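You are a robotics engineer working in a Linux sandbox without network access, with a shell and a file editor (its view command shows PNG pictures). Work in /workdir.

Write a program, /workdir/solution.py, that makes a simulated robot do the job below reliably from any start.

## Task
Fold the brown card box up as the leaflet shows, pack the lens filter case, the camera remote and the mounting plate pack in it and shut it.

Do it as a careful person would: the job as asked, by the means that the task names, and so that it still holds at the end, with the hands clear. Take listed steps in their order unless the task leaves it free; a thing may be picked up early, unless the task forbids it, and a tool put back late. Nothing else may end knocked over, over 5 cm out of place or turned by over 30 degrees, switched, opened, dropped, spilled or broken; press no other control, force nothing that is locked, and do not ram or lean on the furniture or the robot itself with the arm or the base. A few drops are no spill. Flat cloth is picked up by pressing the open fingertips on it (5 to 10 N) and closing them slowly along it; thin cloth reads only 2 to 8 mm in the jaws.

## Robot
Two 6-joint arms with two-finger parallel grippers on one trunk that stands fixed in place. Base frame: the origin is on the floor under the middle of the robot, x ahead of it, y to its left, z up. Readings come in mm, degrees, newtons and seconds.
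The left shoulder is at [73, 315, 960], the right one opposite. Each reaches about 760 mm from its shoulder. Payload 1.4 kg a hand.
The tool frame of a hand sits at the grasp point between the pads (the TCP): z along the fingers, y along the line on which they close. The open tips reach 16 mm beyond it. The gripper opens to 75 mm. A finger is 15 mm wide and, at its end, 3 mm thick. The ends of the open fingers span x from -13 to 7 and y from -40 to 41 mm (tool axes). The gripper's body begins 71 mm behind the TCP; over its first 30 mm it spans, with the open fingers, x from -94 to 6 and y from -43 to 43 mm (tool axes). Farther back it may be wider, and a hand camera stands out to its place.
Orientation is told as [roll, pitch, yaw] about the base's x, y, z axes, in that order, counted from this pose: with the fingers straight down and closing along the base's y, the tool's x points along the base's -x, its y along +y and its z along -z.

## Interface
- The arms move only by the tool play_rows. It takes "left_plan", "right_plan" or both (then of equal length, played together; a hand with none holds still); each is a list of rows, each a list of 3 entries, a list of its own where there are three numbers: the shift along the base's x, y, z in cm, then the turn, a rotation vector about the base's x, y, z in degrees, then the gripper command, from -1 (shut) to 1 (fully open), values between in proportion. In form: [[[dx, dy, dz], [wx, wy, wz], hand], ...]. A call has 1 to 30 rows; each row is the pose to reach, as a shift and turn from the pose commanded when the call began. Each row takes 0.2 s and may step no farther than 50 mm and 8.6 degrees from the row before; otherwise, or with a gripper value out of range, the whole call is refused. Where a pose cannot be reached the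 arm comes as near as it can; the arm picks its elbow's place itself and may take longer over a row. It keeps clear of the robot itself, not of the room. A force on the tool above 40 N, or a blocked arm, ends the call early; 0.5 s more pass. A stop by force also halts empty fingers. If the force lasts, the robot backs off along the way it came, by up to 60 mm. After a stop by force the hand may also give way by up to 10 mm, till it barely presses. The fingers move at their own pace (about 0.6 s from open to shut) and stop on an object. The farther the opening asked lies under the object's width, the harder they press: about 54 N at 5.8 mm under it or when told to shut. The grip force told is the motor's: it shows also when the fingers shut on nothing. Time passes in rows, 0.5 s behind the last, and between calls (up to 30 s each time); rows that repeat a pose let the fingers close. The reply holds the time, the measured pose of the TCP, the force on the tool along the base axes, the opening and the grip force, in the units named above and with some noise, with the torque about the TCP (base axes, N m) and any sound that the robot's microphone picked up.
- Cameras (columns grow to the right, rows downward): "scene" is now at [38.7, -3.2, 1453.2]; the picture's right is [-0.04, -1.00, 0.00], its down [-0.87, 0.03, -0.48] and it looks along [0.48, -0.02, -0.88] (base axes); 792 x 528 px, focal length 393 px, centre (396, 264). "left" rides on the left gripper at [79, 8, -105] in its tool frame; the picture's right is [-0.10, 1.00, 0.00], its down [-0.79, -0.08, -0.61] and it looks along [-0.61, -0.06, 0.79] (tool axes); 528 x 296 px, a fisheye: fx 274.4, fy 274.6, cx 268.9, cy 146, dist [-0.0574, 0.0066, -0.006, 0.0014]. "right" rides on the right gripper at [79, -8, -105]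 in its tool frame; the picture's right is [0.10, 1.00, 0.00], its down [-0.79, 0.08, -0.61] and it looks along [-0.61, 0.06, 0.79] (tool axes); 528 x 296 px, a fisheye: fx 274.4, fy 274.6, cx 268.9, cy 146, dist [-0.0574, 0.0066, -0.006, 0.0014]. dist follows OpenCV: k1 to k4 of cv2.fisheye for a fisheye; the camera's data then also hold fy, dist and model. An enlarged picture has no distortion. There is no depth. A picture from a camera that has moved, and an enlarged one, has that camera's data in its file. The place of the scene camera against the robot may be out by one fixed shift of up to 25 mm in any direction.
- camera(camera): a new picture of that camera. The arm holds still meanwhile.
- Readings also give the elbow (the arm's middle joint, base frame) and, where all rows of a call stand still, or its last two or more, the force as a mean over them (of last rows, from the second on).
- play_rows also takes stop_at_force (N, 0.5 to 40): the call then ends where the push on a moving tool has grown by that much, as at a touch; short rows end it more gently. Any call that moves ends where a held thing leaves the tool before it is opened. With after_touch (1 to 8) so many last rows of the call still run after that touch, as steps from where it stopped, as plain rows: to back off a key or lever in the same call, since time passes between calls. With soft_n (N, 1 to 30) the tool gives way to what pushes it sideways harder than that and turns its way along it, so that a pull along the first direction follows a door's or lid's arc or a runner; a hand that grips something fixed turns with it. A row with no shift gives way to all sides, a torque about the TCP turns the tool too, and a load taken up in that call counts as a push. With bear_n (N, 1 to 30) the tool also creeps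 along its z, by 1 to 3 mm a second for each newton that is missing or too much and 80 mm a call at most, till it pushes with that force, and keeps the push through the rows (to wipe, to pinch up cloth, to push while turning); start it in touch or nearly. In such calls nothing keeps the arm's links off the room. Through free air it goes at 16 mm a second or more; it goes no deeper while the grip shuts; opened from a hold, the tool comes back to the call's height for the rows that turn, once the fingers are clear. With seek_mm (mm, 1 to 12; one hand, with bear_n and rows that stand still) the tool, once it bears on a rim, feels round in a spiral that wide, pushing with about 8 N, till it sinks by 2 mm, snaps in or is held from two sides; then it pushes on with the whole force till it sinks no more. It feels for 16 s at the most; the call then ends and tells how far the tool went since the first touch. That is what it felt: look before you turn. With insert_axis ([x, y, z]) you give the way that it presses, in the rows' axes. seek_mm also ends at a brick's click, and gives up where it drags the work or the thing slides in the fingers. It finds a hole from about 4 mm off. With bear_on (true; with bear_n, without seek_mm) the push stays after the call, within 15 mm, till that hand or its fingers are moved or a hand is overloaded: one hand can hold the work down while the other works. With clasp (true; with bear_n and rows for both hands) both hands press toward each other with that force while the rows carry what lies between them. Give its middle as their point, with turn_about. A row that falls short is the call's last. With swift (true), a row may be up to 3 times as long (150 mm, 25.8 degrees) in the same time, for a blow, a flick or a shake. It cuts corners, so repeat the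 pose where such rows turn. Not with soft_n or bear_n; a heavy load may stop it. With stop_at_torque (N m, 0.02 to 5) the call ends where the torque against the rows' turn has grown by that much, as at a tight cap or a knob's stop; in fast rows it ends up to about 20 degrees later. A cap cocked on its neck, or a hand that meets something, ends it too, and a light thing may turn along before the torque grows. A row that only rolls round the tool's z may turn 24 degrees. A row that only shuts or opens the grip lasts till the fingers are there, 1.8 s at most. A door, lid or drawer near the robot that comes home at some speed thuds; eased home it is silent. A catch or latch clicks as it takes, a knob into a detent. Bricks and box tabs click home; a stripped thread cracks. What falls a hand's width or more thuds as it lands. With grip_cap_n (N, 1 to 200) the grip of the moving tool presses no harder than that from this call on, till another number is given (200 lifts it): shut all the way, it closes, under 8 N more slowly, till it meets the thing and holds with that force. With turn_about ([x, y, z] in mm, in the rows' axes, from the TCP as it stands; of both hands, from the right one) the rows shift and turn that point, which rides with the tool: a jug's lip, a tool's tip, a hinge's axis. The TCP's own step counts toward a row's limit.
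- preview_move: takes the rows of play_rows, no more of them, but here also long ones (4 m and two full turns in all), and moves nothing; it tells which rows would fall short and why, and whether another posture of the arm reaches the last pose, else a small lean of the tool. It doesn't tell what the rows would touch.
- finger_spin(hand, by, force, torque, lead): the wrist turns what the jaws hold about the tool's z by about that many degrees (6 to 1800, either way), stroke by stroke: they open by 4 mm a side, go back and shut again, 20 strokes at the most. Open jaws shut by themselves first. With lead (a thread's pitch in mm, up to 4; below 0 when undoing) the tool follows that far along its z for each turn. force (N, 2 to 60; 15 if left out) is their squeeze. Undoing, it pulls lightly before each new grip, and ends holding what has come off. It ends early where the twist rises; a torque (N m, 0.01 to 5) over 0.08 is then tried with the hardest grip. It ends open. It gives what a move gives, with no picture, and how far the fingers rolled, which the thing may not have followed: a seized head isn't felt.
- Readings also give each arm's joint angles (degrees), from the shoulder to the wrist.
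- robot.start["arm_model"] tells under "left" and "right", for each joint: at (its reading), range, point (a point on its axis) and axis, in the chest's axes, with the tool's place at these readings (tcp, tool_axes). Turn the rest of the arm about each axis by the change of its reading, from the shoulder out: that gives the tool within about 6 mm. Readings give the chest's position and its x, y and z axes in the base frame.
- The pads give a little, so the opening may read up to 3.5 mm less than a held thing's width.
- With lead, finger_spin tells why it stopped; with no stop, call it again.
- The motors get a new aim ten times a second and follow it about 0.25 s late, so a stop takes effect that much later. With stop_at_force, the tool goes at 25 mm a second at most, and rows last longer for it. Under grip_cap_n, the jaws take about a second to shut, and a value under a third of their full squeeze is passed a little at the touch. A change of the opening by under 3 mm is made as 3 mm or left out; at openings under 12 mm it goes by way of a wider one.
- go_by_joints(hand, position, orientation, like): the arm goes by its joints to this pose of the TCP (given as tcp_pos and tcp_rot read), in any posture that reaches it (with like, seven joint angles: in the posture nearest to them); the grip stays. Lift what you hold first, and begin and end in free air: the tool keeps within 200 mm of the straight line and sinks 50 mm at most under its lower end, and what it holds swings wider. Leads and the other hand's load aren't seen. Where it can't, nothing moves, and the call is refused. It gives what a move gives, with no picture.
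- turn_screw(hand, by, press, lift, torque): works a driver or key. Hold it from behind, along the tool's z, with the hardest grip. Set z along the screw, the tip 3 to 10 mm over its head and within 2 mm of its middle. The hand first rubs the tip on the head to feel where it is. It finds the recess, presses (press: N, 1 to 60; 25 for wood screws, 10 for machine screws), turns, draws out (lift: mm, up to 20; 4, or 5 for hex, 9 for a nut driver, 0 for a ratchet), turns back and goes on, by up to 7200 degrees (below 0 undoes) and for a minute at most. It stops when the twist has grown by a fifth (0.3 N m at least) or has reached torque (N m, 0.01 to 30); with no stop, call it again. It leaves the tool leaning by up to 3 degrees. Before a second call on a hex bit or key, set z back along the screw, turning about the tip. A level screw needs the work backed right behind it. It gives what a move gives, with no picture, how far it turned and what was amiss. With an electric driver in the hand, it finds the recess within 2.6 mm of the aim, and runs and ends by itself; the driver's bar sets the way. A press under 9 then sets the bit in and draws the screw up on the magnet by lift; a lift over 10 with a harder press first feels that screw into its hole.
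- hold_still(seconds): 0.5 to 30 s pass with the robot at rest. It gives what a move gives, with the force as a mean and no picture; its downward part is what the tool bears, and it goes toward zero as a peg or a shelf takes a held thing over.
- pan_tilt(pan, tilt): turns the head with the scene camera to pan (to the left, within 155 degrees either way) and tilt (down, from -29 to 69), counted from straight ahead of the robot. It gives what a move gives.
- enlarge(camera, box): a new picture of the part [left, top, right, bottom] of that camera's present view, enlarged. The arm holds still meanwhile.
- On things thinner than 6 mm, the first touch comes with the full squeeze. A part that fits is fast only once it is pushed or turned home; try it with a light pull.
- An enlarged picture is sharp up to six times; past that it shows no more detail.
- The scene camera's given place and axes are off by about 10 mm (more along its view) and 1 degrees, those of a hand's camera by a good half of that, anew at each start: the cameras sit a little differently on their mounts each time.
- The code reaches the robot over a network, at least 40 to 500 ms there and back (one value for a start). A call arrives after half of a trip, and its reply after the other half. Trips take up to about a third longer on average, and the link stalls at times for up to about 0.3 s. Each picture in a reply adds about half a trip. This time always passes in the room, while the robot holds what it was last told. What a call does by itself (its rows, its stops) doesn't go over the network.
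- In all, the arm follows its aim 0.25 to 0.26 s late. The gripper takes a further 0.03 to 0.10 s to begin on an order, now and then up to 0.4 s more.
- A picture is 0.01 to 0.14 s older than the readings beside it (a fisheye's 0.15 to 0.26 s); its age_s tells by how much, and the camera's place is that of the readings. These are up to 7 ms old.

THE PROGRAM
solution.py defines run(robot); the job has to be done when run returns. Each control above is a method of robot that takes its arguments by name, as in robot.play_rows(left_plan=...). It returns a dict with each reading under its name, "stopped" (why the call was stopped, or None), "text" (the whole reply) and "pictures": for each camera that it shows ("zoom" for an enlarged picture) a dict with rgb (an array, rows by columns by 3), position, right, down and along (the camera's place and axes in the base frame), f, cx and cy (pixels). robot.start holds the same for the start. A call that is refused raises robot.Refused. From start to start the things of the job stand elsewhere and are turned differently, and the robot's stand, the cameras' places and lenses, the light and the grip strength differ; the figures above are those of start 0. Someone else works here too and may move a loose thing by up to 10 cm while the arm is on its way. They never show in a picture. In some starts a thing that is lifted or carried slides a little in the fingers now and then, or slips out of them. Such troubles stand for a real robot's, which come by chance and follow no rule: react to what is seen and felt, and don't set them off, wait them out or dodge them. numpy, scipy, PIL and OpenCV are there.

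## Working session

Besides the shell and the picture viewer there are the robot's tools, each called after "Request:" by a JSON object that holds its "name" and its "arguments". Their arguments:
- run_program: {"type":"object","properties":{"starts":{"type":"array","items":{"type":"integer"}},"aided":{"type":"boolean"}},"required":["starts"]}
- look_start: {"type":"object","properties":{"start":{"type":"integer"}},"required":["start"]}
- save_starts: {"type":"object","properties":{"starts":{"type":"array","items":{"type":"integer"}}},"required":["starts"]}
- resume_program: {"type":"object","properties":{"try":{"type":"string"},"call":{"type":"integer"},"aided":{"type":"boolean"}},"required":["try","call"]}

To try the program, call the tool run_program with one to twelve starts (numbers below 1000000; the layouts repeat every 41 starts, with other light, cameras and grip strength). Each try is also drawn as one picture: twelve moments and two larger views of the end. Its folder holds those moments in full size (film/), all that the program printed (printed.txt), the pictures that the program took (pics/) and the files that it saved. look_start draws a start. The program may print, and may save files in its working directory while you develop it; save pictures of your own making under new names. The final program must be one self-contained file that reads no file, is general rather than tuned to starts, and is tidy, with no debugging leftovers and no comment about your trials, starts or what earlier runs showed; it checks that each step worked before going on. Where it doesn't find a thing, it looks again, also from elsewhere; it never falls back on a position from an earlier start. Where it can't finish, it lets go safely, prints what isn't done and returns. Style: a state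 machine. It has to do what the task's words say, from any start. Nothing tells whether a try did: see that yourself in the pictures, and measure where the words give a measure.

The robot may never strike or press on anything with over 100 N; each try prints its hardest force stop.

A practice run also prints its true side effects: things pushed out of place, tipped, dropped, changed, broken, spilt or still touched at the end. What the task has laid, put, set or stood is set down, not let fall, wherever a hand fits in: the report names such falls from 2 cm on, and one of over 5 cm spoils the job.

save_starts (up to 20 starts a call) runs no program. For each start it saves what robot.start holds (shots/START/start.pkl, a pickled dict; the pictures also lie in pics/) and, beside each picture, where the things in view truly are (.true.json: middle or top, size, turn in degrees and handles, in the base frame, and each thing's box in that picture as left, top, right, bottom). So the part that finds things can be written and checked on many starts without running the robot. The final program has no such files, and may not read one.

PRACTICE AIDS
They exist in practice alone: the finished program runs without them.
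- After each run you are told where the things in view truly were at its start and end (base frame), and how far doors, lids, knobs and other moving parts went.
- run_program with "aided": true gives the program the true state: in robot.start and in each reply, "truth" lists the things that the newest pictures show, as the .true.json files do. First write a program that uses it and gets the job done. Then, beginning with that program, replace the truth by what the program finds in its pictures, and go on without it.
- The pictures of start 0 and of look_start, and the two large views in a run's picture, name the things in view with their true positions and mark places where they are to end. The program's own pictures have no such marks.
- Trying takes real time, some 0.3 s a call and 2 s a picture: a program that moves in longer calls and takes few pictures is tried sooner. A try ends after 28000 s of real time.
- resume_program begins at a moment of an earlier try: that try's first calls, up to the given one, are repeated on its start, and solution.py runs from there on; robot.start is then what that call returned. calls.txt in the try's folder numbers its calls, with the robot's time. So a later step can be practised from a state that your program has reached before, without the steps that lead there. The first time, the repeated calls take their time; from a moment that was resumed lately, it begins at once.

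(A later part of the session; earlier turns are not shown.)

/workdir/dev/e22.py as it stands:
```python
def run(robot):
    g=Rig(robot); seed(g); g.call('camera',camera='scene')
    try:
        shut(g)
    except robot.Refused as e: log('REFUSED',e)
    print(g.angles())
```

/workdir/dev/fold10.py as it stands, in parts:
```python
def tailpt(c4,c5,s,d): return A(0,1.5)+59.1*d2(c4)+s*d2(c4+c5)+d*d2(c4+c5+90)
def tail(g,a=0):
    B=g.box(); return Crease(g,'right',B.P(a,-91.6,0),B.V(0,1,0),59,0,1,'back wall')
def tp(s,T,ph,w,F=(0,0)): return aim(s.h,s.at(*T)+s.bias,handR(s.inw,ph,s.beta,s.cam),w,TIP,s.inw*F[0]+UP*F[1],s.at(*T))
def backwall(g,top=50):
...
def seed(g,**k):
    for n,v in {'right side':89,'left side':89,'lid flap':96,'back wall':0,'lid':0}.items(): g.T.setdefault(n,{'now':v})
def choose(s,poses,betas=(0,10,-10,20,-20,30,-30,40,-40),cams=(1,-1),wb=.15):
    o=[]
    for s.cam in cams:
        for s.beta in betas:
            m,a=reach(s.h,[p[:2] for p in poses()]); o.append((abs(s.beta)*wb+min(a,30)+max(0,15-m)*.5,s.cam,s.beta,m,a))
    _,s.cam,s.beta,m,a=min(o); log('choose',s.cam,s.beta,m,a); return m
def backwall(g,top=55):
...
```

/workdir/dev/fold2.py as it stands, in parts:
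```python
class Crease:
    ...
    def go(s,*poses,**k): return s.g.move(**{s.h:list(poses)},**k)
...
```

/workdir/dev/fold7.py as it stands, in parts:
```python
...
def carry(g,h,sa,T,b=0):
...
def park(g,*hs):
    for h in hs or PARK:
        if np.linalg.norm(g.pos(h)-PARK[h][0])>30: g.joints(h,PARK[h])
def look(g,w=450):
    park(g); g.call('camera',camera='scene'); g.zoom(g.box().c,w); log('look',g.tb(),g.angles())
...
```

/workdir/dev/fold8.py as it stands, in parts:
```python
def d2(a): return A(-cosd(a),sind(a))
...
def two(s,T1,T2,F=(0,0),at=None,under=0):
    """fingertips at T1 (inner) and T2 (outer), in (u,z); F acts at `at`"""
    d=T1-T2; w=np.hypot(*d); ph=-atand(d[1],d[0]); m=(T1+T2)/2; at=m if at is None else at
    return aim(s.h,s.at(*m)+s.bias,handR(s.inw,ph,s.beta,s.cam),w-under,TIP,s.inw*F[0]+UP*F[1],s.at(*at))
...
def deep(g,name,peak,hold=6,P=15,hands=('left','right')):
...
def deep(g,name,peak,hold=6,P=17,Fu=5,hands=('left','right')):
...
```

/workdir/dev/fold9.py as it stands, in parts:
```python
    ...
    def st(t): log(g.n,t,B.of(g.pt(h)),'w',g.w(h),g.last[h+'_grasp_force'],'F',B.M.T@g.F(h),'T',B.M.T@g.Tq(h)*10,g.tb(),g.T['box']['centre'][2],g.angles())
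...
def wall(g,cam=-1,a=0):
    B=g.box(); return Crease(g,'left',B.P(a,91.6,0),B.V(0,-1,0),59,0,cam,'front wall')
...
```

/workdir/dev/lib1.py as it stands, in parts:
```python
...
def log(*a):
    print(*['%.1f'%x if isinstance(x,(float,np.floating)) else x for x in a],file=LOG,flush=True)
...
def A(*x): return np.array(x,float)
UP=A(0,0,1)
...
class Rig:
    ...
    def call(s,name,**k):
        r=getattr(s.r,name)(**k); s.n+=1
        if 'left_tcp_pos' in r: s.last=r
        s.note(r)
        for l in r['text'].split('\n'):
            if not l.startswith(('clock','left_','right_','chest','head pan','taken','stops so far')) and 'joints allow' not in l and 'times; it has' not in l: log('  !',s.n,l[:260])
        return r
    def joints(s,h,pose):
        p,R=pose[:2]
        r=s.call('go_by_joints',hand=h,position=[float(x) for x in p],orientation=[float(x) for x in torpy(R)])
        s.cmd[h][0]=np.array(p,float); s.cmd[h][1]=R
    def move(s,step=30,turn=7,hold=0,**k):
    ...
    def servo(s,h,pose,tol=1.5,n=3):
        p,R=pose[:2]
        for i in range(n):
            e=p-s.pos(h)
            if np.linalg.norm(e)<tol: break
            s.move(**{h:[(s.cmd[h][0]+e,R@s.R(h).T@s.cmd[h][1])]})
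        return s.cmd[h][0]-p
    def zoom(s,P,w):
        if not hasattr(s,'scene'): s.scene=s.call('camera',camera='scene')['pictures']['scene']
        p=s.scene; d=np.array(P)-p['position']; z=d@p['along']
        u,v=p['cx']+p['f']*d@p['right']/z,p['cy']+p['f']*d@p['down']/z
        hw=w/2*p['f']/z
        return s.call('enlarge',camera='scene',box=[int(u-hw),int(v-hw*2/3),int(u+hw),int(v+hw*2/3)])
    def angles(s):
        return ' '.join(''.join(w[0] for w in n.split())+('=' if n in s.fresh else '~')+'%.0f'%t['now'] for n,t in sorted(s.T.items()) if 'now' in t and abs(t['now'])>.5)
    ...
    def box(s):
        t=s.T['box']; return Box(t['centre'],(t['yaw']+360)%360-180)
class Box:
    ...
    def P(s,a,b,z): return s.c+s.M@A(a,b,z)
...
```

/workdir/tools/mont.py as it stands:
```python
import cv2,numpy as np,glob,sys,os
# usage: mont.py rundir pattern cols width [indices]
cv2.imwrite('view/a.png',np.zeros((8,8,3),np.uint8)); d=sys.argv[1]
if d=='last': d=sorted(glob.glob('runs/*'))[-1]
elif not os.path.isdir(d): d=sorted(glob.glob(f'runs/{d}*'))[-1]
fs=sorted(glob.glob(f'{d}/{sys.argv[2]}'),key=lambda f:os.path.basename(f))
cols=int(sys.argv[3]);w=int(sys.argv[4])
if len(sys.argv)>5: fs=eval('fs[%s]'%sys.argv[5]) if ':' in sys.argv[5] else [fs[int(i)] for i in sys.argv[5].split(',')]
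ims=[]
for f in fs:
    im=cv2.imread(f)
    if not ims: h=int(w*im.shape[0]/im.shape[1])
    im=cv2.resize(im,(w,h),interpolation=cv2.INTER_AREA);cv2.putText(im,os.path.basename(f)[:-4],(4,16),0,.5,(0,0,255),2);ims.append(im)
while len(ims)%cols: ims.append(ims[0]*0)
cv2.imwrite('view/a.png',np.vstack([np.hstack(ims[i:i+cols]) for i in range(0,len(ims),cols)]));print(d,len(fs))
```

View /workdir/view/a.png

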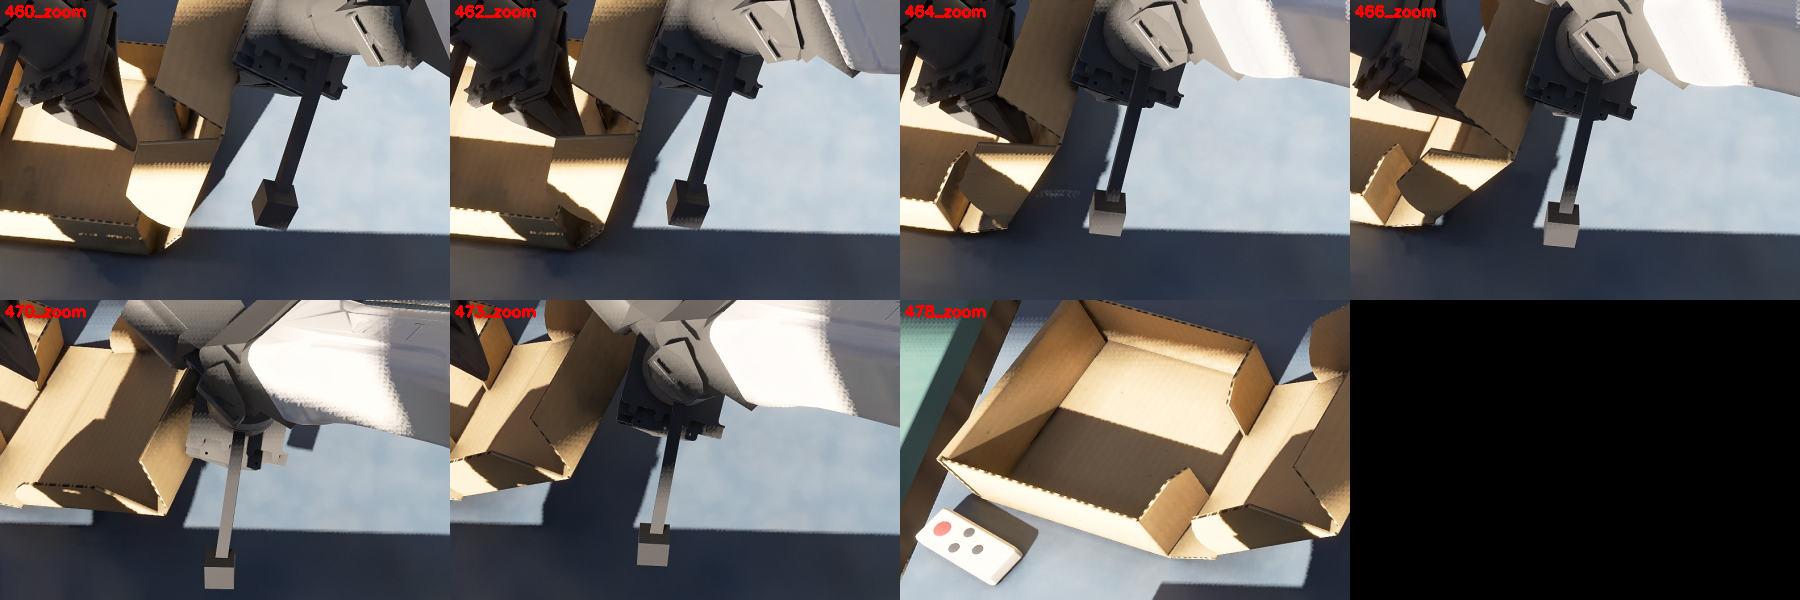

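```bash
cd /workdir; cat >> dev/fold10.py <<'E'
def shut(g,r=45):
    s=tail(g); B=g.box(); f=wall(g,cam=-1)
    def stop(u,z,ph,w,F=0): return two(f,A(u,z)+max(w,.01)*d2(180+ph),A(u,z),(F,0))
    choose(f,lambda:[stop(-14,100,0,36),stop(-2,30,0,10),stop(-2,30,-35,36),stop(-45,90,-35,36),stop(22,100,-55,0)])
    g.joints('left',stop(-14,100,0,36)); f.go(stop(-14,75,0,36),hold=1); f.bias=g.servo('left',stop(-14,75,0,36),n=1)
    f.go(stop(-14,30,0,36)); f.go((None,None,-1),hold=4,grip_cap_n=15); f.st('grip')
    def q(th,F=0,k=0):
        T=tailpt(th,0,173,-2)-42*d2(max(th,44))+k*d2(th); return tp(s,T,-65+max(0,th-44)*.4,0,F*d2(th+90))
    def v(c5,F,T=0): return tp(s,tailpt(90,c5,135,-4),np.interp(c5,(20,90),(-45,-20)),0,F*d2(180+c5)+T*d2(90+c5))
    choose(s,lambda:[q(25),q(50),q(90),v(30,0),v(90,0)])
    e=tailpt(r,0,173,0)
    g.joints('right',tp(s,e+A(-80,40),-45,0)); s.go(q(r-18),hold=1); s.st('behind')
    s.go(*[q(x,1.2,(x-r)*.08) for x in np.linspace(r,90,6)],v(12,2),v(22,2),step=25); s.st('up')
    f.go(stop(-2,30,-5,14,1),stop(-2,30,-15,22,1),stop(-2,30,-25,30,1),stop(-2,30,-35,36,1)); f.st('roll')
    for cc in((34,42),(48,54)):
        s.go(*[v(x,1.5,.3) for x in cc],step=12,hold=1); s.st('c5 %d'%cc[-1]); g.zoom(B.P(0,0,60),400)
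    f.go(stop(-45,90,-35,36),stop(-30,100,-55,0))
    s.go(v(60,1.5),v(64,1.5),step=12,hold=1); s.st('c5 64'); g.zoom(B.P(0,0,60),400)
    f.go(stop(0,102,-55,0),stop(20,102,-55,0,3),step=12,hold=1); f.st('poke'); g.zoom(B.P(0,0,60),400)
    g.move(left=[stop(17,86,-55,0,3),stop(13,72,-55,0,3)],right=[v(71,2),v(79,2)],step=8,hold=2); s.st('in')
    f.go(stop(-20,85,-55,0),stop(-60,150,-35,0))
    s.go(v(85,4),v(90,6),hold=2); s.st('down'); g.zoom(B.P(0,0,60),400)
    s.go(v(90,12),hold=10); s.st('press')
    s.go(v(90,0),v(80,0),step=6,hold=2); s.st('off'); g.zoom(B.P(0,0,60),400)
    s.go((s.g.cmd['right'][0]+UP*120,None),step=15); s.st('off')
    look(g,400)
E
tools/mk dev/e22.py
```

```text
(no output)
```

Request:
{"name": "resume_program", "arguments": {"try": "061_start14", "call": 388, "aided": true}}

```text
start 14: the program ran to its end; ended at 672 s after 32 calls; force stops 0; side effects: none; picture: runs/063_start14/film.png
truly, at the start (base frame, mm): brown card box middle [355.0, 134.0, 741.0], turned -170.0 degrees; lens filter case middle [676.0, 185.0, 748.0], turned 150.0 degrees; brown card box inside top [356.0, 132.0, 743.0], turned -170.0 degrees; camera remote middle [378.0, 469.0, 748.0], turned -31.0 degrees; mounting plate pack middle [622.0, -454.0, 748.0], turned -9.0 degrees; brown card box right back ear middle [257.0, -4.0, 741.0], turned to 0.0 degrees (shut 90.0, open 0.0); brown card box front wall middle [334.0, 253.0, 741.0], turned to -0.0 degrees (shut 90.0, open 0.0); brown card box right lid wing middle [290.0, -123.0, 741.0], turned to 0.0 degrees (shut 90.0, open 0.0); brown card box wall top middle [328.0, 285.0, 741.0], turned to -0.0 degrees (shut 90.0, open 0.0); brown card box back wall middle [377.0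, 14.0, 741.0], turned to -0.0 degrees (shut 90.0, open 0.0); brown card box inner wall middle [322.0, 317.0, 741.0], turned to -0.0 degrees (shut 90.0, open 0.0); brown card box right front ear middle [215.0, 228.0, 741.0], turned to -0.0 degrees (shut 90.0, open 0.0); brown card box lid middle [397.0, -100.0, 741.0], turned to 0.0 degrees (shut 90.0, open 0.0); brown card box left front ear middle [453.0, 271.0, 741.0], turned to -0.0 degrees (shut 90.0, open 0.0); brown card box right side middle [236.0, 112.0, 741.0], turned to 0.0 degrees (shut 90.0, open 0.0); brown card box left side middle [474.0, 155.0, 741.0], turned to 0.0 degrees (shut 90.0, open 0.0)
truly, at the end (base frame, mm): brown card box middle [439.0, 303.0, 741.0], turned 177.0 degrees; lens filter case middle [676.0, 185.0, 748.0], turned 150.0 degrees; brown card box inside top [439.0, 302.0, 743.0], turned 177.0 degrees; camera remote middle [378.0, 469.0, 748.0], turned -31.0 degrees; mounting plate pack middle [622.0, -454.0, 748.0], turned -9.0 degrees; brown card box wall top middle [443.0, 392.0, 801.0], turned to 81.5 degrees (shut 90.0, open 0.0); brown card box right side middle [347.0, 308.0, 771.0], turned to 89.8 degrees (shut 90.0, open 0.0); brown card box front wall middle [444.0, 395.0, 771.0], turned to 89.6 degrees (shut 90.0, open 0.0); brown card box inner wall middle [443.0, 388.0, 772.0], turned to 97.8 degrees (shut 90.0, open 0.0); brown card box right lid wing middle [342.0, 202.0, 872.0], turned to 78.5 degrees (shut 90.0, open 0.0); brown card box lid flap middle [434.0, 204.0, 958.0], turned to 81.2 degrees (shut 90.0, open 0.0); brown card box right back ear middle [372.0, 217.0, 771.0], turned to 86.6 degrees (shut 90.0, open 0.0); brown card box lid middle [432.0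, 175.0, 870.0], turned to 48.0 degrees (shut 90.0, open 0.0); brown card box left side middle [531.0, 299.0, 771.0], turned to 88.8 degrees (shut 90.0, open 0.0); brown card box back wall middle [433.0, 191.0, 762.0], turned to 44.9 degrees (shut 90.0, open 0.0); brown card box left lid wing middle [525.0, 193.0, 872.0], turned to 77.4 degrees (shut 90.0, open 0.0)
truly, parts that move: brown card box right back ear turns from 90 (shut) to 0 (open) degrees: 0 at the start, 0 to 90.1 on the way, 86.6 at the end; brown card box front wall turns from 90 (shut) to 0 (open) degrees: -0 at the start, -0 to 89.6 on the way, 89.6 at the end; brown card box right lid wing turns from 90 (shut) to 0 (open) degrees: 0 at the start, 0 to 80.5 on the way, 78.5 at the end; brown card box wall top turns from 90 (shut) to 0 (open) degrees: -0 at the start, -0 to 83.4 on the way, 81.5 at the end; brown card box back wall turns from 90 (shut) to 0 (open) degrees: -0 at the start, -0 to 90.5 on the way, 44.9 at the end; brown card box inner wall turns from 90 (shut) to 0 (open) degrees: -0 at the start, -0 to 97.8 on the way, 97.8 at the end; brown card box right front ear turns from 90 (shut) to 0 (open) degrees: -0 at the start, -0 to 89.6 on the way, 89.6 at the end; brown card box lid turns from 90 (shut) to 0 (open) degrees: 0 at the start, 0 to 85.9 on the way, 48 at the end
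bw=45 fw=90 iw=98 lbe~86 llw=77 ls=89 l=48 lf=81 rbe=87 rfe~90 rlw=78 rs=90 wt=82
```

```bash
cd /workdir; tools/S; python3 tools/mont.py last 'pics/*zoom.png' 4 450 -7:
```

```text
runs/063_start14
choose -1 0 28.4 9.4
6 grip [ 5.8 -1.3 26.3] [-3.2 -1.3 26.3] phi -0.1 w 9.0 gf 30.7 F [0.7 0.4 0.3] T 0.05 [423.0, 135.0] y0 t0 bw=34 llw=79 l=10 lf~80 rlw=80
choose 1 30 32.5 12.1
8 behind [-178.1   -2.8   78. ] [-178.1   -2.8   78. ] phi -64.7 w 0.0 gf 40.1 F [-0.7 -0.1  0.3] T -0.02 [423.0, 136.0] y0 t0 bw=34 llw=79 l=10 lf=80 rlw=80
9 up [ 49.2   4.1 188.6] [ 49.2   4.1 188.6] phi -44.8 w 0.0 gf 39.6 F [-2.1  1.8 -0.8] T -0.02 [423.0, 136.0] y0 t0 bw=90 llw=79 l=20 lf=80 rlw=80
10 roll [25.7 -1.1 47.8] [-4.  -1.  27.3] phi -34.6 w 36.1 gf 0.7 F [-0.5 -3.3 -0.1] T 0.04 [424.0, 136.0] y-1 t0 bw=90 llw=79 l=20 lf=80 rlw=80
11 c5 42 [ 88.    0.8 173.3] [ 88.    0.8 173.3] phi -38.2 w 0.0 gf 40.3 F [-3.5  1.9  1.7] T 0.01 [427.0, 136.0] y0 t2 bw=90 llw=79 l=38 lf=80 rlw=80
14 c5 54 [120.4  -5.1 188.3] [120.4  -5.1 188.3] phi -38.3 w 0.0 gf 40.5 F [-4.9  2.8  7.8] T 0.02 [435.0, 139.0] y3 t13 bw=90 llw=79 l=38 lf=80 rlw=80
17 c5 64 [125.2  -8.6 145.9] [125.2  -8.6 145.9] phi -32.3 w 0.0 gf 40.4 F [-3.1  0.9  4. ] T -0.04 [435.0, 195.0] y5 t0 bw=90 llw=78 l=38 lf=80 rlw=79
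19 poke [ 23.6  -3.1 101.1] [ 23.6  -3.1 101.1] phi -56.6 w 0.0 gf 40.8 F [-0.7 -0.9 -0.7] T 0.01 [435.0, 195.0] y5 t0 bw=90 llw=78 l=38 lf=84 rlw=79
21 in [137.6 -16.  126.8] [137.6 -16.  126.8] phi -27.4 w 0.0 gf 40.1 F [-4.5  1.3  7.1] T -0.03 [438.0, 220.0] y4 t0 bw=90 llw=78 l=38 lf=120 rlw=78
23 down [119.4   9.1  51.5] [119.4   9.1  51.5] phi -16.8 w 0.0 gf 40.3 F [-3.5  1.7  1.8] T -0.16 [436.0, 299.0] y0 t0 bw=53 llw=78 l=34 lf=81 rlw=78
  ! 25 the right forearm leant on something, up to 5 N
25 press [94.  26.7 11. ] [94.  26.7 11. ] phi -10.3 w 0.0 gf 40.4 F [ 1.3 -1.8  2.4] T -0.05 [439.0, 296.0] y-3 t21 bw=27 llw=77 l=86 lf=81 rlw=78
26 off [131.7   1.6  83.2] [131.7   1.6  83.2] phi -22.6 w 0.0 gf 40.1 F [ 1.  -0.6 -0.2] T -0.00 [439.0, 303.0] y-3 t0 bw=45 llw=77 l=48 lf=81 rlw=78
28 off [132.2   0.4 208.6] [132.2   0.4 208.6] phi -23.5 w 0.0 gf 40.0 F [-2.3  1.8 -1.6] T -0.02 [439.0, 303.0] y-3 t0 bw=45 llw=77 l=48 lf=81 rlw=78
look [439.0, 303.0] y-3 t0 bw=45 llw=77 l=48 lf=81 rlw=78
420 672.2 s enlarge
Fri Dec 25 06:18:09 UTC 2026
runs/063_start14 7
```

View /workdir/view/a.png

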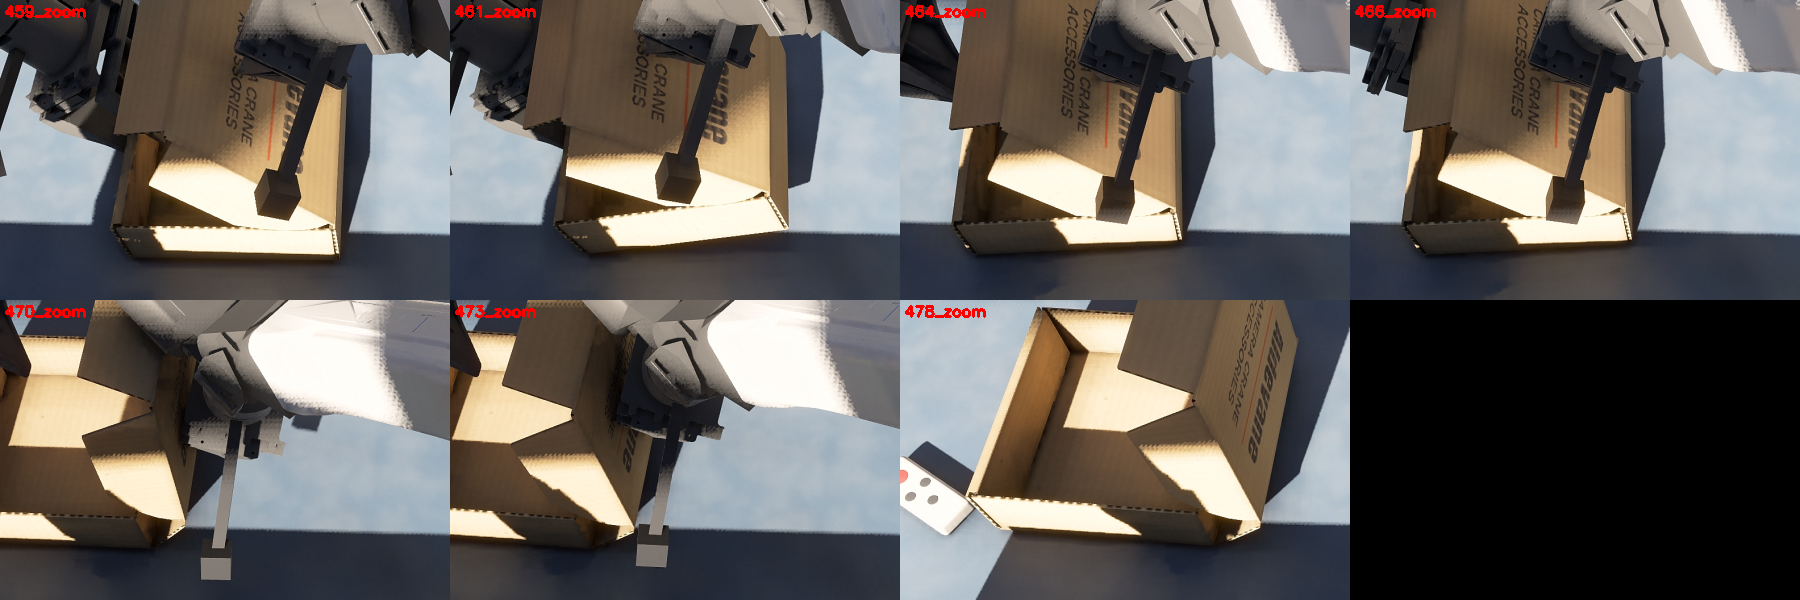

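```bash
cd /workdir; cat > dev/e23.py <<'E'
def run(robot):
    g=Rig(robot); seed(g); g.call('camera',camera='scene'); g.T['lid flap']={'now':80}
    try:
        for name in('left lid wing','right lid wing'):
            g.call('camera',camera='scene'); deep(g,name,156,hold=5,hands=('right',)); park(g)
        g.call('camera',camera='scene')
        carry(g,'left',-1,Box((410,130),0)); look(g,700)
        backwall(g)
        shut(g)
    except robot.Refused as e: log('REFUSED',e)
    print(g.angles())
E
tools/mk dev/e23.py
```

```text
(no output)
```

Request:
{"name": "resume_program", "arguments": {"try": "054_start14", "call": 356, "aided": true}}

```text
start 14: the program ran to its end; ended at 713 s after 85 calls; force stops 0; side effects: none; picture: runs/064_start14/film.png
truly, at the start (base frame, mm): brown card box middle [355.0, 134.0, 741.0], turned -170.0 degrees; lens filter case middle [676.0, 185.0, 748.0], turned 150.0 degrees; brown card box inside top [356.0, 132.0, 743.0], turned -170.0 degrees; camera remote middle [378.0, 469.0, 748.0], turned -31.0 degrees; mounting plate pack middle [622.0, -454.0, 748.0], turned -9.0 degrees; brown card box right back ear middle [257.0, -4.0, 741.0], turned to 0.0 degrees (shut 90.0, open 0.0); brown card box front wall middle [334.0, 253.0, 741.0], turned to -0.0 degrees (shut 90.0, open 0.0); brown card box right lid wing middle [290.0, -123.0, 741.0], turned to 0.0 degrees (shut 90.0, open 0.0); brown card box wall top middle [328.0, 285.0, 741.0], turned to -0.0 degrees (shut 90.0, open 0.0); brown card box back wall middle [377.0, 14.0, 741.0], turned to -0.0 degrees (shut 90.0, open 0.0); brown card box inner wall middle [322.0, 317.0, 741.0], turned to -0.0 degrees (shut 90.0, open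 0.0); brown card box right front ear middle [215.0, 228.0, 741.0], turned to -0.0 degrees (shut 90.0, open 0.0); brown card box lid middle [397.0, -100.0, 741.0], turned to 0.0 degrees (shut 90.0, open 0.0); brown card box left front ear middle [453.0, 271.0, 741.0], turned to -0.0 degrees (shut 90.0, open 0.0); brown card box right side middle [236.0, 112.0, 741.0], turned to 0.0 degrees (shut 90.0, open 0.0); brown card box left side middle [474.0, 155.0, 741.0], turned to 0.0 degrees (shut 90.0, open 0.0)
truly, at the end (base frame, mm): brown card box middle [433.0, 138.0, 741.0], turned 178.0 degrees; lens filter case middle [676.0, 185.0, 748.0], turned 150.0 degrees; brown card box inside top [433.0, 136.0, 743.0], turned 178.0 degrees; camera remote middle [378.0, 469.0, 748.0], turned -31.0 degrees; mounting plate pack middle [622.0, -454.0, 748.0], turned -9.0 degrees; brown card box lid flap middle [435.0, 190.0, 921.0], turned to 32.5 degrees (shut 90.0, open 0.0); brown card box wall top middle [436.0, 226.0, 801.0], turned to 81.8 degrees (shut 90.0, open 0.0); brown card box front wall middle [436.0, 230.0, 771.0], turned to 89.6 degrees (shut 90.0, open 0.0); brown card box inner wall middle [436.0, 223.0, 772.0], turned to 97.4 degrees (shut 90.0, open 0.0); brown card box right lid wing middle [347.0, 123.0, 844.0], turned to 91.6 degrees (shut 90.0, open 0.0); brown card box right side middle [342.0, 141.0, 771.0], turned to 90.4 degrees (shut 90.0, open 0.0); brown card box lid middle [432.0, 102.0, 858.0], turned to 55.7 degrees (shut 90.0, open 0.0)
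truly, parts that move: brown card box right back ear turns from 90 (shut) to 0 (open) degrees: 0 at the start, 0 to 90 on the way, 89.2 at the end; brown card box front wall turns from 90 (shut) to 0 (open) degrees: -0 at the start, -0 to 89.6 on the way, 89.6 at the end; brown card box right lid wing turns from 90 (shut) to 0 (open) degrees: 0 at the start, 0 to 154.6 on the way, 91.6 at the end; brown card box wall top turns from 90 (shut) to 0 (open) degrees: -0 at the start, -0 to 83.5 on the way, 81.8 at the end; brown card box back wall turns from 90 (shut) to 0 (open) degrees: -0 at the start, -0.1 to 90.4 on the way, 81.8 at the end; brown card box inner wall turns from 90 (shut) to 0 (open) degrees: -0 at the start, -0 to 97.4 on the way, 97.4 at the end; brown card box right front ear turns from 90 (shut) to 0 (open) degrees: -0 at the start, -0 to 89.6 on the way, 89.6 at the end; brown card box lid turns from 90 (shut) to 0 (open) degrees: 0 at the start, -1.3 to 88.2 on the way, 55.7 at the end
bw~82 fw=90 iw=97 lbe~87 llw~91 ls~89 l=56 lf=32 rbe~89 rfe~90 rlw=92 rs=90 wt=82
```

```bash
cd /workdir; tools/S; python3 tools/mont.py last 'pics/*zoom.png' 4 450 -7:
```

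```text
runs/064_start14
left lid wing right 0 1 0 10.5 27.9 sag 19.8
6 down [55.6  0.   1.1] [-19.1   0.    5.5] phi 3.4 w 74.8 gf 0.0 F [-1.4 -1.2  8.9] T -0.39 [491.0, 60.0] y-19 t0 llw=79 lf=80 rlw=81
7 closed [63.1 -1.   1.7] [32.5 -1.4 19.3] phi 29.9 w 35.3 gf 0.1 F [-2.6  0.5 20.7] T -0.26 [491.0, 60.0] y-19 t0 llw=140 lf=80 rlw=81
8 flat w30 ph24 [58.1 -0.9  2.8] [31.8 -1.1 14.6] phi 24.1 w 28.8 gf 0.0 F [-1.1 -1.4 16.7] T 0.02 [491.0, 60.0] y-19 t0 llw=154 lf=80 rlw=81
11 free [50.2  1.  81.3] [-24.8   1.   81.1] phi -0.2 w 75.0 gf 0.0 F [-3.1 -2.1 -1.1] T 0.05 [491.0, 60.0] y-19 t0 llw=91 lf=80 rlw=80
right lid wing right 0 -1 10 9.5 22.5 sag 14.3
17 down [50.5 -2.1  4.1] [-24.1  -1.9   9.4] phi 4.0 w 74.8 gf 0.1 F [-1.6 -0.5  9.9] T -0.39 [491.0, 60.0] y-19 t0 llw=91 lf=80 rlw=80
18 closed [51.7 -5.8 -2.3] [25.9 -5.8 13. ] phi 30.7 w 30.0 gf 0.1 F [-5.5  0.  14. ] T 0.02 [490.0, 60.0] y-19 t0 llw=91 lf=80 rlw=146
19 flat w25 ph28 [50.7 -5.1 -1.9] [29.1 -5.1  9.8] phi 28.4 w 24.6 gf 0.0 F [-1.7  0.3 14.3] T 0.16 [491.0, 60.0] y-19 t0 llw=91 lf=80 rlw=155
22 free [39.3 -1.8 81.9] [-35.2  -2.1  82.5] phi 0.5 w 74.5 gf 0.1 F [ 0.4  0.3 -0.1] T -0.05 [491.0, 60.0] y-19 t0 llw=91 lf=80 rlw=92
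carry (15.0, (1, 0))
carried [418.0, 128.0] y0 t0 llw=91 lf~80 rlw=92
look [418.0, 128.0] y0 t0 llw~91 lf=80 rlw=92
hold left 180 [ 5.6 30.4  2.1] [-1.9 -0.3 12. ]
choose 1 40 14.5 12.2
41 grip [-229.9   -3.7   29.8] [-232.    -3.7   29.4] phi -10.8 w 2.1 gf 53.0 F [0.1 0.4 0.5] T -0.03 [421.0, 130.0] y-1 t1 llw=91 lf=79 rlw=92
42 lift [-109.5    0.7  206.9] [-111.     0.7  208.3] phi 42.5 w 2.1 gf 52.6 F [-1.3  0.6 -0.3] T -0.02 [422.0, 131.0] y-1 t1 llw=91 l=12 lf=76 rlw=92
44 free [-192.     2.2  138.8] [-221.6    2.   143.3] phi 8.7 w 30.0 gf 0.0 F [-0.4  0.2 -1.1] T -0.01 [422.0, 131.0] y-1 t1 llw=91 l=-1 lf=81 rlw=92
choose 1 10 23.5 9.8
45 behind [-194.     0.2   30.9] [-194.     0.2   30.9] phi -65.0 w 0.0 gf 39.9 F [ 0.3 -1.4 -0.9] T -0.04 [422.0, 131.0] y-1 t0 llw=91 lf=80 rlw=92
46 push [-125.6   -0.6  144.3] [-125.6   -0.6  144.3] phi -63.3 w 0.0 gf 39.8 F [-0.2 -0.4 -0.8] T -0.03 [422.0, 131.0] y-1 t0 llw=91 l=8 lf=80 rlw=92
47 push [ -0.8   0.3 197.8] [ -0.8   0.3 197.8] phi -47.2 w 0.0 gf 39.8 F [-1.7  1.  -0.3] T 0.00 [422.0, 131.0] y-1 t0 bw=81 llw=91 l=10 lf=80 rlw=92
48 held [ 66.7   1.6 175.4] [ 66.7   1.6 175.4] phi -44.8 w 0.0 gf 40.5 F [-1.6 -0.2  0.5] T -0.01 [422.0, 132.0] y-1 t0 bw=90 llw=91 l=28 lf=80 rlw=92
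50 back [-169.6    0.3  219.4] [-169.6    0.3  219.4] phi -20.4 w 0.0 gf 40.1 F [-0.2  0.5 -0.6] T -0.01 [423.0, 132.0] y-2 t0 bw=35 llw~91 l=10 lf=80 rlw=92
look [423.0, 132.0] y-2 t0 bw~35 llw~91 l~10 lf=80 rlw=92
choose -1 0 27.2 9.6
60 grip [ 6.6 -0.7 28. ] [-2.4 -0.7 28. ] phi 0.0 w 9.0 gf 32.3 F [-0.1 -0.1  1.2] T 0.08 [423.0, 134.0] y-1 t0 bw=34 llw=91 l=10 lf~80 rlw=92
choose 1 30 30.8 12.1
62 behind [-179.1   -2.2   76.5] [-179.1   -2.2   76.5] phi -64.6 w 0.0 gf 40.2 F [-0.8  0.4  0.5] T 0.04 [423.0, 134.0] y-1 t0 bw=34 llw=91 l=10 lf=80 rlw=92
63 up [ 49.8   4.  188.8] [ 49.8   4.  188.8] phi -45.1 w 0.0 gf 39.9 F [-2.7  2.3  0.1] T 0.02 [423.0, 134.0] y-1 t0 bw=90 llw=91 l=20 lf=80 rlw=92
64 roll [26.7 -0.3 49.9] [-3.  -0.1 29.4] phi -34.7 w 36.1 gf 0.4 F [-0.9  0.2  1. ] T 0.07 [425.0, 134.0] y-2 t0 bw=90 llw=91 l=21 lf=80 rlw=92
65 c5 42 [ 88.5   2.6 166. ] [ 88.5   2.6 166. ] phi -37.7 w 0.0 gf 39.6 F [-1.6  0.5  1.1] T -0.03 [425.0, 134.0] y-2 t0 bw=90 llw=91 l=42 lf=80 rlw=92
67 c5 54 [107.3   2.6 147. ] [107.3   2.6 147. ] phi -33.5 w 0.0 gf 39.6 F [-3.7  1.4  1.2] T -0.02 [426.0, 134.0] y-1 t0 bw=90 llw=91 l=54 lf=80 rlw=92
70 c5 64 [120.8   2.5 124.3] [120.8   2.5 124.3] phi -30.0 w 0.0 gf 40.2 F [-1.5  0.5  0. ] T -0.02 [426.0, 135.0] y-1 t0 bw=90 llw=91 l=66 lf=79 rlw=92
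72 poke [ 23.   -2.5 101.2] [ 22.8  -2.5 100.8] phi -56.2 w 0.4 gf 0.1 F [-1.8  1.2  1.2] T -0.00 [426.0, 126.0] y-2 t0 bw=90 llw=91 l=69 lf=92 rlw=92
74 in [124.4   3.3 109.5] [124.4   3.3 109.5] phi -23.5 w 0.0 gf 40.5 F [-6.6  3.7  8.2] T 0.09 [426.0, 125.0] y-2 t0 bw=90 llw=91 l=74 lf=84 rlw=92
76 down [134.3   0.1  80.3] [134.3   0.1  80.3] phi -20.6 w 0.0 gf 39.9 F [-2.5  1.4  8. ] T 0.04 [433.0, 133.0] y-1 t0 bw=90 llw=91 l=87 lf=32 rlw=92
78 press [133.4   1.7  74.7] [133.4   1.7  74.7] phi -20.0 w 0.0 gf 39.8 F [-0.3  1.5 13.8] T 0.03 [433.0, 133.0] y-1 t0 bw=90 llw=91 l=88 lf=9 rlw=92
79 off [134.1  -2.2  87. ] [134.1  -2.2  87. ] phi -23.5 w 0.0 gf 40.3 F [ 1.7 -0.3  0.5] T -0.01 [434.0, 136.0] y-1 t0 bw=90 llw=91 l=87 lf=32 rlw=92
81 off [130.6  -2.  209.3] [130.6  -2.  209.3] phi -23.5 w 0.0 gf 40.4 F [-5.4  3.  -1.4] T 0.01 [433.0, 138.0] y-2 t0 bw=82 llw=91 l=56 lf=32 rlw=92
look [433.0, 138.0] y-2 t0 bw~82 llw~91 l=56 lf=32 rlw=92
441 712.6 s enlarge
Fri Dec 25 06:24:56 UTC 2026
runs/064_start14 7
```

View /workdir/view/a.png

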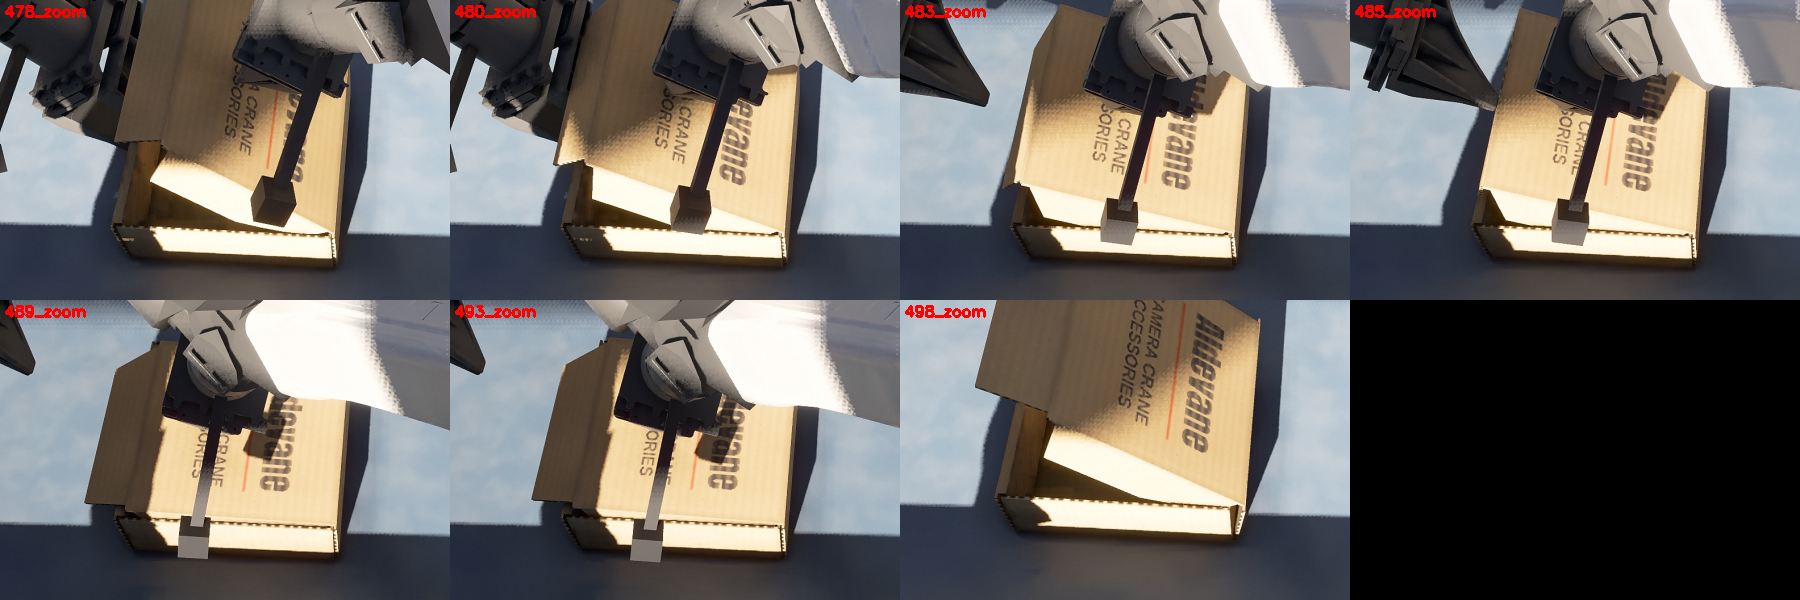

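```bash
cd /workdir; sed -n 410,412p runs/064_start14/calls.txt; cat >> dev/fold10.py <<'E'
def shut(g,r=45):
    s=tail(g); B=g.box(); f=wall(g,cam=-1)
    def stop(u,z,ph,w,F=0): return two(f,A(u,z)+max(w,.01)*d2(180+ph),A(u,z),(F,0))
    choose(f,lambda:[stop(-14,100,0,36),stop(-2,30,0,10),stop(-2,30,-35,36),stop(-45,90,-35,36),stop(22,70,-37,0)])
    g.joints('left',stop(-14,100,0,36)); f.go(stop(-14,75,0,36),hold=1); f.bias=g.servo('left',stop(-14,75,0,36),n=1)
    f.go(stop(-14,30,0,36)); f.go((None,None,-1),hold=4,grip_cap_n=15); f.st('grip')
    def q(u,z,ph,w,F=(0,0),at=None): return two(s,A(u,z)+w*d2(180+ph),A(u,z),F,at)
    def v(c5,Fu=1,N=3):
        T2=A(-1.5,48); h=tailpt(90,c5,0,-1.5); d=d2(90+c5); k=d@(T2-h); r=k+np.sqrt(k*k-(T2-h)@(T2-h)+73**2); T1=h+r*d
        return two(s,T1,T2,(Fu,-N),T1)
    choose(s,lambda:[q(-200,28,-68,30),q(-100,28,-68,50),v(20),v(90)])
    g.joints('right',q(-250,110,-45,30)); s.go(q(-230,28,-68,30),hold=1); s.bias=g.servo('right',q(-230,28,-68,30),n=1); s.st('behind')
    s.go(q(-120,28,-68,40),q(-75,35,-68,60,(1,0)),q(-40,44,-68,73,(2,0)),v(20,4,0),step=20,hold=1); s.st('up'); g.zoom(B.P(0,0,60),400)
    f.go(stop(-2,30,-5,14,2),stop(-2,30,-15,22,3),stop(-2,30,-25,30,3),stop(-2,30,-35,36,3)); f.st('roll')
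    s.go(*[v(x,3,x/25) for x in(30,40,52)],turn=6,hold=1); s.st('c5 52'); g.zoom(B.P(0,0,60),400)
    g.move(right=[v(55,0,2.5)],left=[stop(-2,30,-35,36,0)])
    f.go(stop(-45,90,-35,36),stop(-30,72,-37,0))
    s.go(v(60,0),v(67,0),turn=5,hold=1); s.st('c5 67'); g.zoom(B.P(0,0,60),400)
    g.move(left=[stop(-12,72,-37,0),stop(0,72,-37,0,3),stop(10,71,-37,0,5),stop(18,70,-37,0,5)],right=[v(67,0),v(67,3),v(68,5),v(70,5)],step=10,hold=2); f.st('poke'); s.st('poke'); g.zoom(B.P(0,0,60),400)
    s.go(v(76,5,4),v(82,5,5),turn=4,hold=2); s.st('in'); f.st('in')
    g.move(left=[stop(5,72,-37,0,2),stop(-20,80,-37,0),stop(-60,130,-35,0)],right=[v(85,2,6),v(88,0,7)],step=15)
    s.st('down'); g.zoom(B.P(0,0,60),400)
    s.go(v(92,0,15),hold=10); s.st('press')
    s.go(v(90,0,0),(v(88,0,0)[0]+UP*25-s.inw*8,None),step=8,hold=2); s.st('off'); g.zoom(B.P(0,0,60),400)
    s.go((s.g.cmd['right'][0]+UP*120,None),step=25); s.st('off')
    look(g,400)
E
tools/mk dev/e22.py
```

```text
410 665.2 s camera
411 665.4 s enlarge
412 666.9 s go_by_joints
```

Request:
{"name": "resume_program", "arguments": {"try": "064_start14", "call": 411, "aided": true}}

```text
start 14: the program ran to its end; ended at 711 s after 32 calls; force stops 0; side effects: none; picture: runs/065_start14/film.png
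truly, at the start (base frame, mm): brown card box middle [355.0, 134.0, 741.0], turned -170.0 degrees; lens filter case middle [676.0, 185.0, 748.0], turned 150.0 degrees; brown card box inside top [356.0, 132.0, 743.0], turned -170.0 degrees; camera remote middle [378.0, 469.0, 748.0], turned -31.0 degrees; mounting plate pack middle [622.0, -454.0, 748.0], turned -9.0 degrees; brown card box right back ear middle [257.0, -4.0, 741.0], turned to 0.0 degrees (shut 90.0, open 0.0); brown card box front wall middle [334.0, 253.0, 741.0], turned to -0.0 degrees (shut 90.0, open 0.0); brown card box right lid wing middle [290.0, -123.0, 741.0], turned to 0.0 degrees (shut 90.0, open 0.0); brown card box wall top middle [328.0, 285.0, 741.0], turned to -0.0 degrees (shut 90.0, open 0.0); brown card box back wall middle [377.0, 14.0, 741.0], turned to -0.0 degrees (shut 90.0, open 0.0); brown card box inner wall middle [322.0, 317.0, 741.0], turned to -0.0 degrees (shut 90.0, open 0.0); brown card box right front ear middle [215.0, 228.0, 741.0], turned to -0.0 degrees (shut 90.0, open 0.0); brown card box lid middle [397.0, -100.0, 741.0], turned to 0.0 degrees (shut 90.0, open 0.0); brown card box left front ear middle [453.0, 271.0, 741.0], turned to -0.0 degrees (shut 90.0, open 0.0); brown card box right side middle [236.0, 112.0, 741.0], turned to 0.0 degrees (shut 90.0, open 0.0); brown card box left side middle [474.0, 155.0, 741.0], turned to 0.0 degrees (shut 90.0, open 0.0)
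truly, at the end (base frame, mm): brown card box middle [422.0, 132.0, 741.0], turned 178.0 degrees; lens filter case middle [676.0, 185.0, 748.0], turned 150.0 degrees; brown card box inside top [422.0, 130.0, 743.0], turned 178.0 degrees; camera remote middle [378.0, 469.0, 748.0], turned -31.0 degrees; mounting plate pack middle [622.0, -454.0, 748.0], turned -9.0 degrees; brown card box wall top middle [425.0, 220.0, 801.0], turned to 77.8 degrees (shut 90.0, open 0.0); brown card box front wall middle [425.0, 223.0, 771.0], turned to 89.7 degrees (shut 90.0, open 0.0); brown card box inner wall middle [425.0, 216.0, 773.0], turned to 101.3 degrees (shut 90.0, open 0.0); brown card box right side middle [331.0, 135.0, 771.0], turned to 90.4 degrees (shut 90.0, open 0.0); brown card box lid flap middle [420.0, 67.0, 969.0], turned to 41.4 degrees (shut 90.0, open 0.0); brown card box right lid wing middle [333.0, 51.0, 869.0], turned to 91.7 degrees (shut 90.0, open 0.0)
truly, parts that move: brown card box right back ear turns from 90 (shut) to 0 (open) degrees: 0 at the start, 0 to 90.1 on the way, 88.4 at the end; brown card box front wall turns from 90 (shut) to 0 (open) degrees: -0 at the start, -0 to 90.4 on the way, 89.7 at the end; brown card box right lid wing turns from 90 (shut) to 0 (open) degrees: 0 at the start, 0 to 154.6 on the way, 91.7 at the end; brown card box wall top turns from 90 (shut) to 0 (open) degrees: -0 at the start, -0 to 83.5 on the way, 77.8 at the end; brown card box back wall turns from 90 (shut) to 0 (open) degrees: -0 at the start, -0.1 to 90.4 on the way, 65.4 at the end; brown card box inner wall turns from 90 (shut) to 0 (open) degrees: -0 at the start, -0 to 101.3 on the way, 101.3 at the end; brown card box right front ear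 turns from 90 (shut) to 0 (open) degrees: -0 at the start, -0 to 90.1 on the way, 89.6 at the end; brown card box lid turns from 90 (shut) to 0 (open) degrees: 0 at the start, -1.3 to 87.6 on the way, 54.8 at the end
bw~65 fw=90 iw=101 lbe~88 llw~91 ls~89 l~55 lf=41 rbe~88 rfe~90 rlw=92 rs=90 wt=78
```

```bash
cd /workdir; tools/S; python3 tools/mont.py last 'pics/*zoom.png' 4 450 -7:
```

```text
runs/065_start14
choose -1 0 27.2 9.4
6 grip [ 6.5 -0.9 27.8] [-2.5 -0.9 27.8] phi 0.0 w 9.0 gf 32.6 F [0.2 0.2 1. ] T 0.06 [423.0, 134.0] y-1 t0 bw=34 llw=91 l=10 lf~80 rlw=92
choose 1 20 25.7 10.6
9 behind [-218.     1.1   53.8] [-229.2    1.1   26. ] phi -68.0 w 30.0 gf 0.1 F [-0.4  0.3 -0.1] T 0.01 [423.0, 134.0] y-1 t0 bw~34 llw=91 l=10 lf=80 rlw=92
10 up [ 24.    6.4 125.2] [ 4.4  4.6 54.8] phi -74.4 w 73.1 gf 0.0 F [-1.5  0.   0.1] T -0.00 [423.0, 135.0] y-1 t0 bw=90 llw=91 l=21 lf~80 rlw=92
13 roll [28.3 -2.4 47. ] [-2.  -2.3 26.1] phi -34.7 w 36.8 gf 0.8 F [-0.3 -2.1  0.3] T 0.06 [424.0, 134.0] y-2 t0 bw=90 llw=91 l=22 lf~80 rlw=92
14 c5 52 [ 50.9   2.1 104.6] [ 2.1  2.  50.2] phi -48.1 w 73.1 gf 0.5 F [-4.1  0.2  3.2] T -0.26 [424.0, 134.0] y-2 t0 bw=90 llw=91 l=54 lf=80 rlw=92
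18 c5 67 [57.1  0.2 84.9] [-4.4  1.2 45.4] phi -32.7 w 73.1 gf 0.6 F [-1.8  2.9  3.6] T -0.11 [425.0, 136.0] y-2 t0 bw=90 llw=91 l=76 lf=71 rlw=92
20 poke [14.8  1.  73.8] [14.8  1.  73.8] phi -38.6 w 0.0 gf 41.1 F [-7.6  0.2  2.3] T -0.03 [424.0, 124.0] y-2 t0 bw=90 llw=91 l=77 lf=79 rlw=92
20 poke [64.7  2.7 89.1] [ 2.2  2.3 51.2] phi -31.3 w 73.1 gf 0.1 F [-4.7 -0.1  4.3] T -0.07 [424.0, 124.0] y-2 t0 bw=90 llw=91 l=77 lf=79 rlw=92
22 in [70.8  2.  85. ] [ 2.6  1.6 59.6] phi -20.4 w 72.7 gf 0.0 F [-7.7  0.6  8.5] T -0.26 [424.0, 124.0] y-2 t0 bw=90 llw=91 l=79 lf=74 rlw=92
22 in [13.6  1.3 71.6] [13.6  1.3 71.6] phi -37.5 w 0.0 gf 40.9 F [-6.7  0.8 -0.2] T -0.00 [424.0, 124.0] y-2 t0 bw=90 llw=91 l=79 lf=74 rlw=92
23 down [75.   2.5 75. ] [ 4.4  2.  56.1] phi -14.9 w 73.1 gf 0.6 F [-0.9  1.3  9.4] T -0.34 [423.0, 129.0] y-2 t0 bw=90 llw=91 l=86 lf=43 rlw=92
25 press [74.4  5.3 69. ] [ 2.4  4.8 55.1] phi -10.9 w 73.3 gf 1.2 F [-0.7 -0.3 17.4] T -0.60 [423.0, 129.0] y-2 t0 bw=90 llw=91 l=88 lf=18 rlw=92
26 off [67.  -0.2 88.4] [-4.5 -0.1 73.2] phi -12.0 w 73.1 gf 0.4 F [ 0.8 -0.8  0.6] T -0.06 [423.0, 129.0] y-2 t0 bw=87 llw=91 l=80 lf=41 rlw=92
28 off [ 62.6   4.2 207. ] [ -9.1   4.1 192.9] phi -11.1 w 73.1 gf 0.1 F [-2.2  1.1 -1.9] T 0.02 [422.0, 132.0] y-2 t0 bw=66 llw=91 l=54 lf=41 rlw=92
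look [422.0, 132.0] y-2 t0 bw~65 llw~91 l~55 lf=41 rlw=92
443 711.4 s enlarge
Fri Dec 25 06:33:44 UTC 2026
runs/065_start14 7
```

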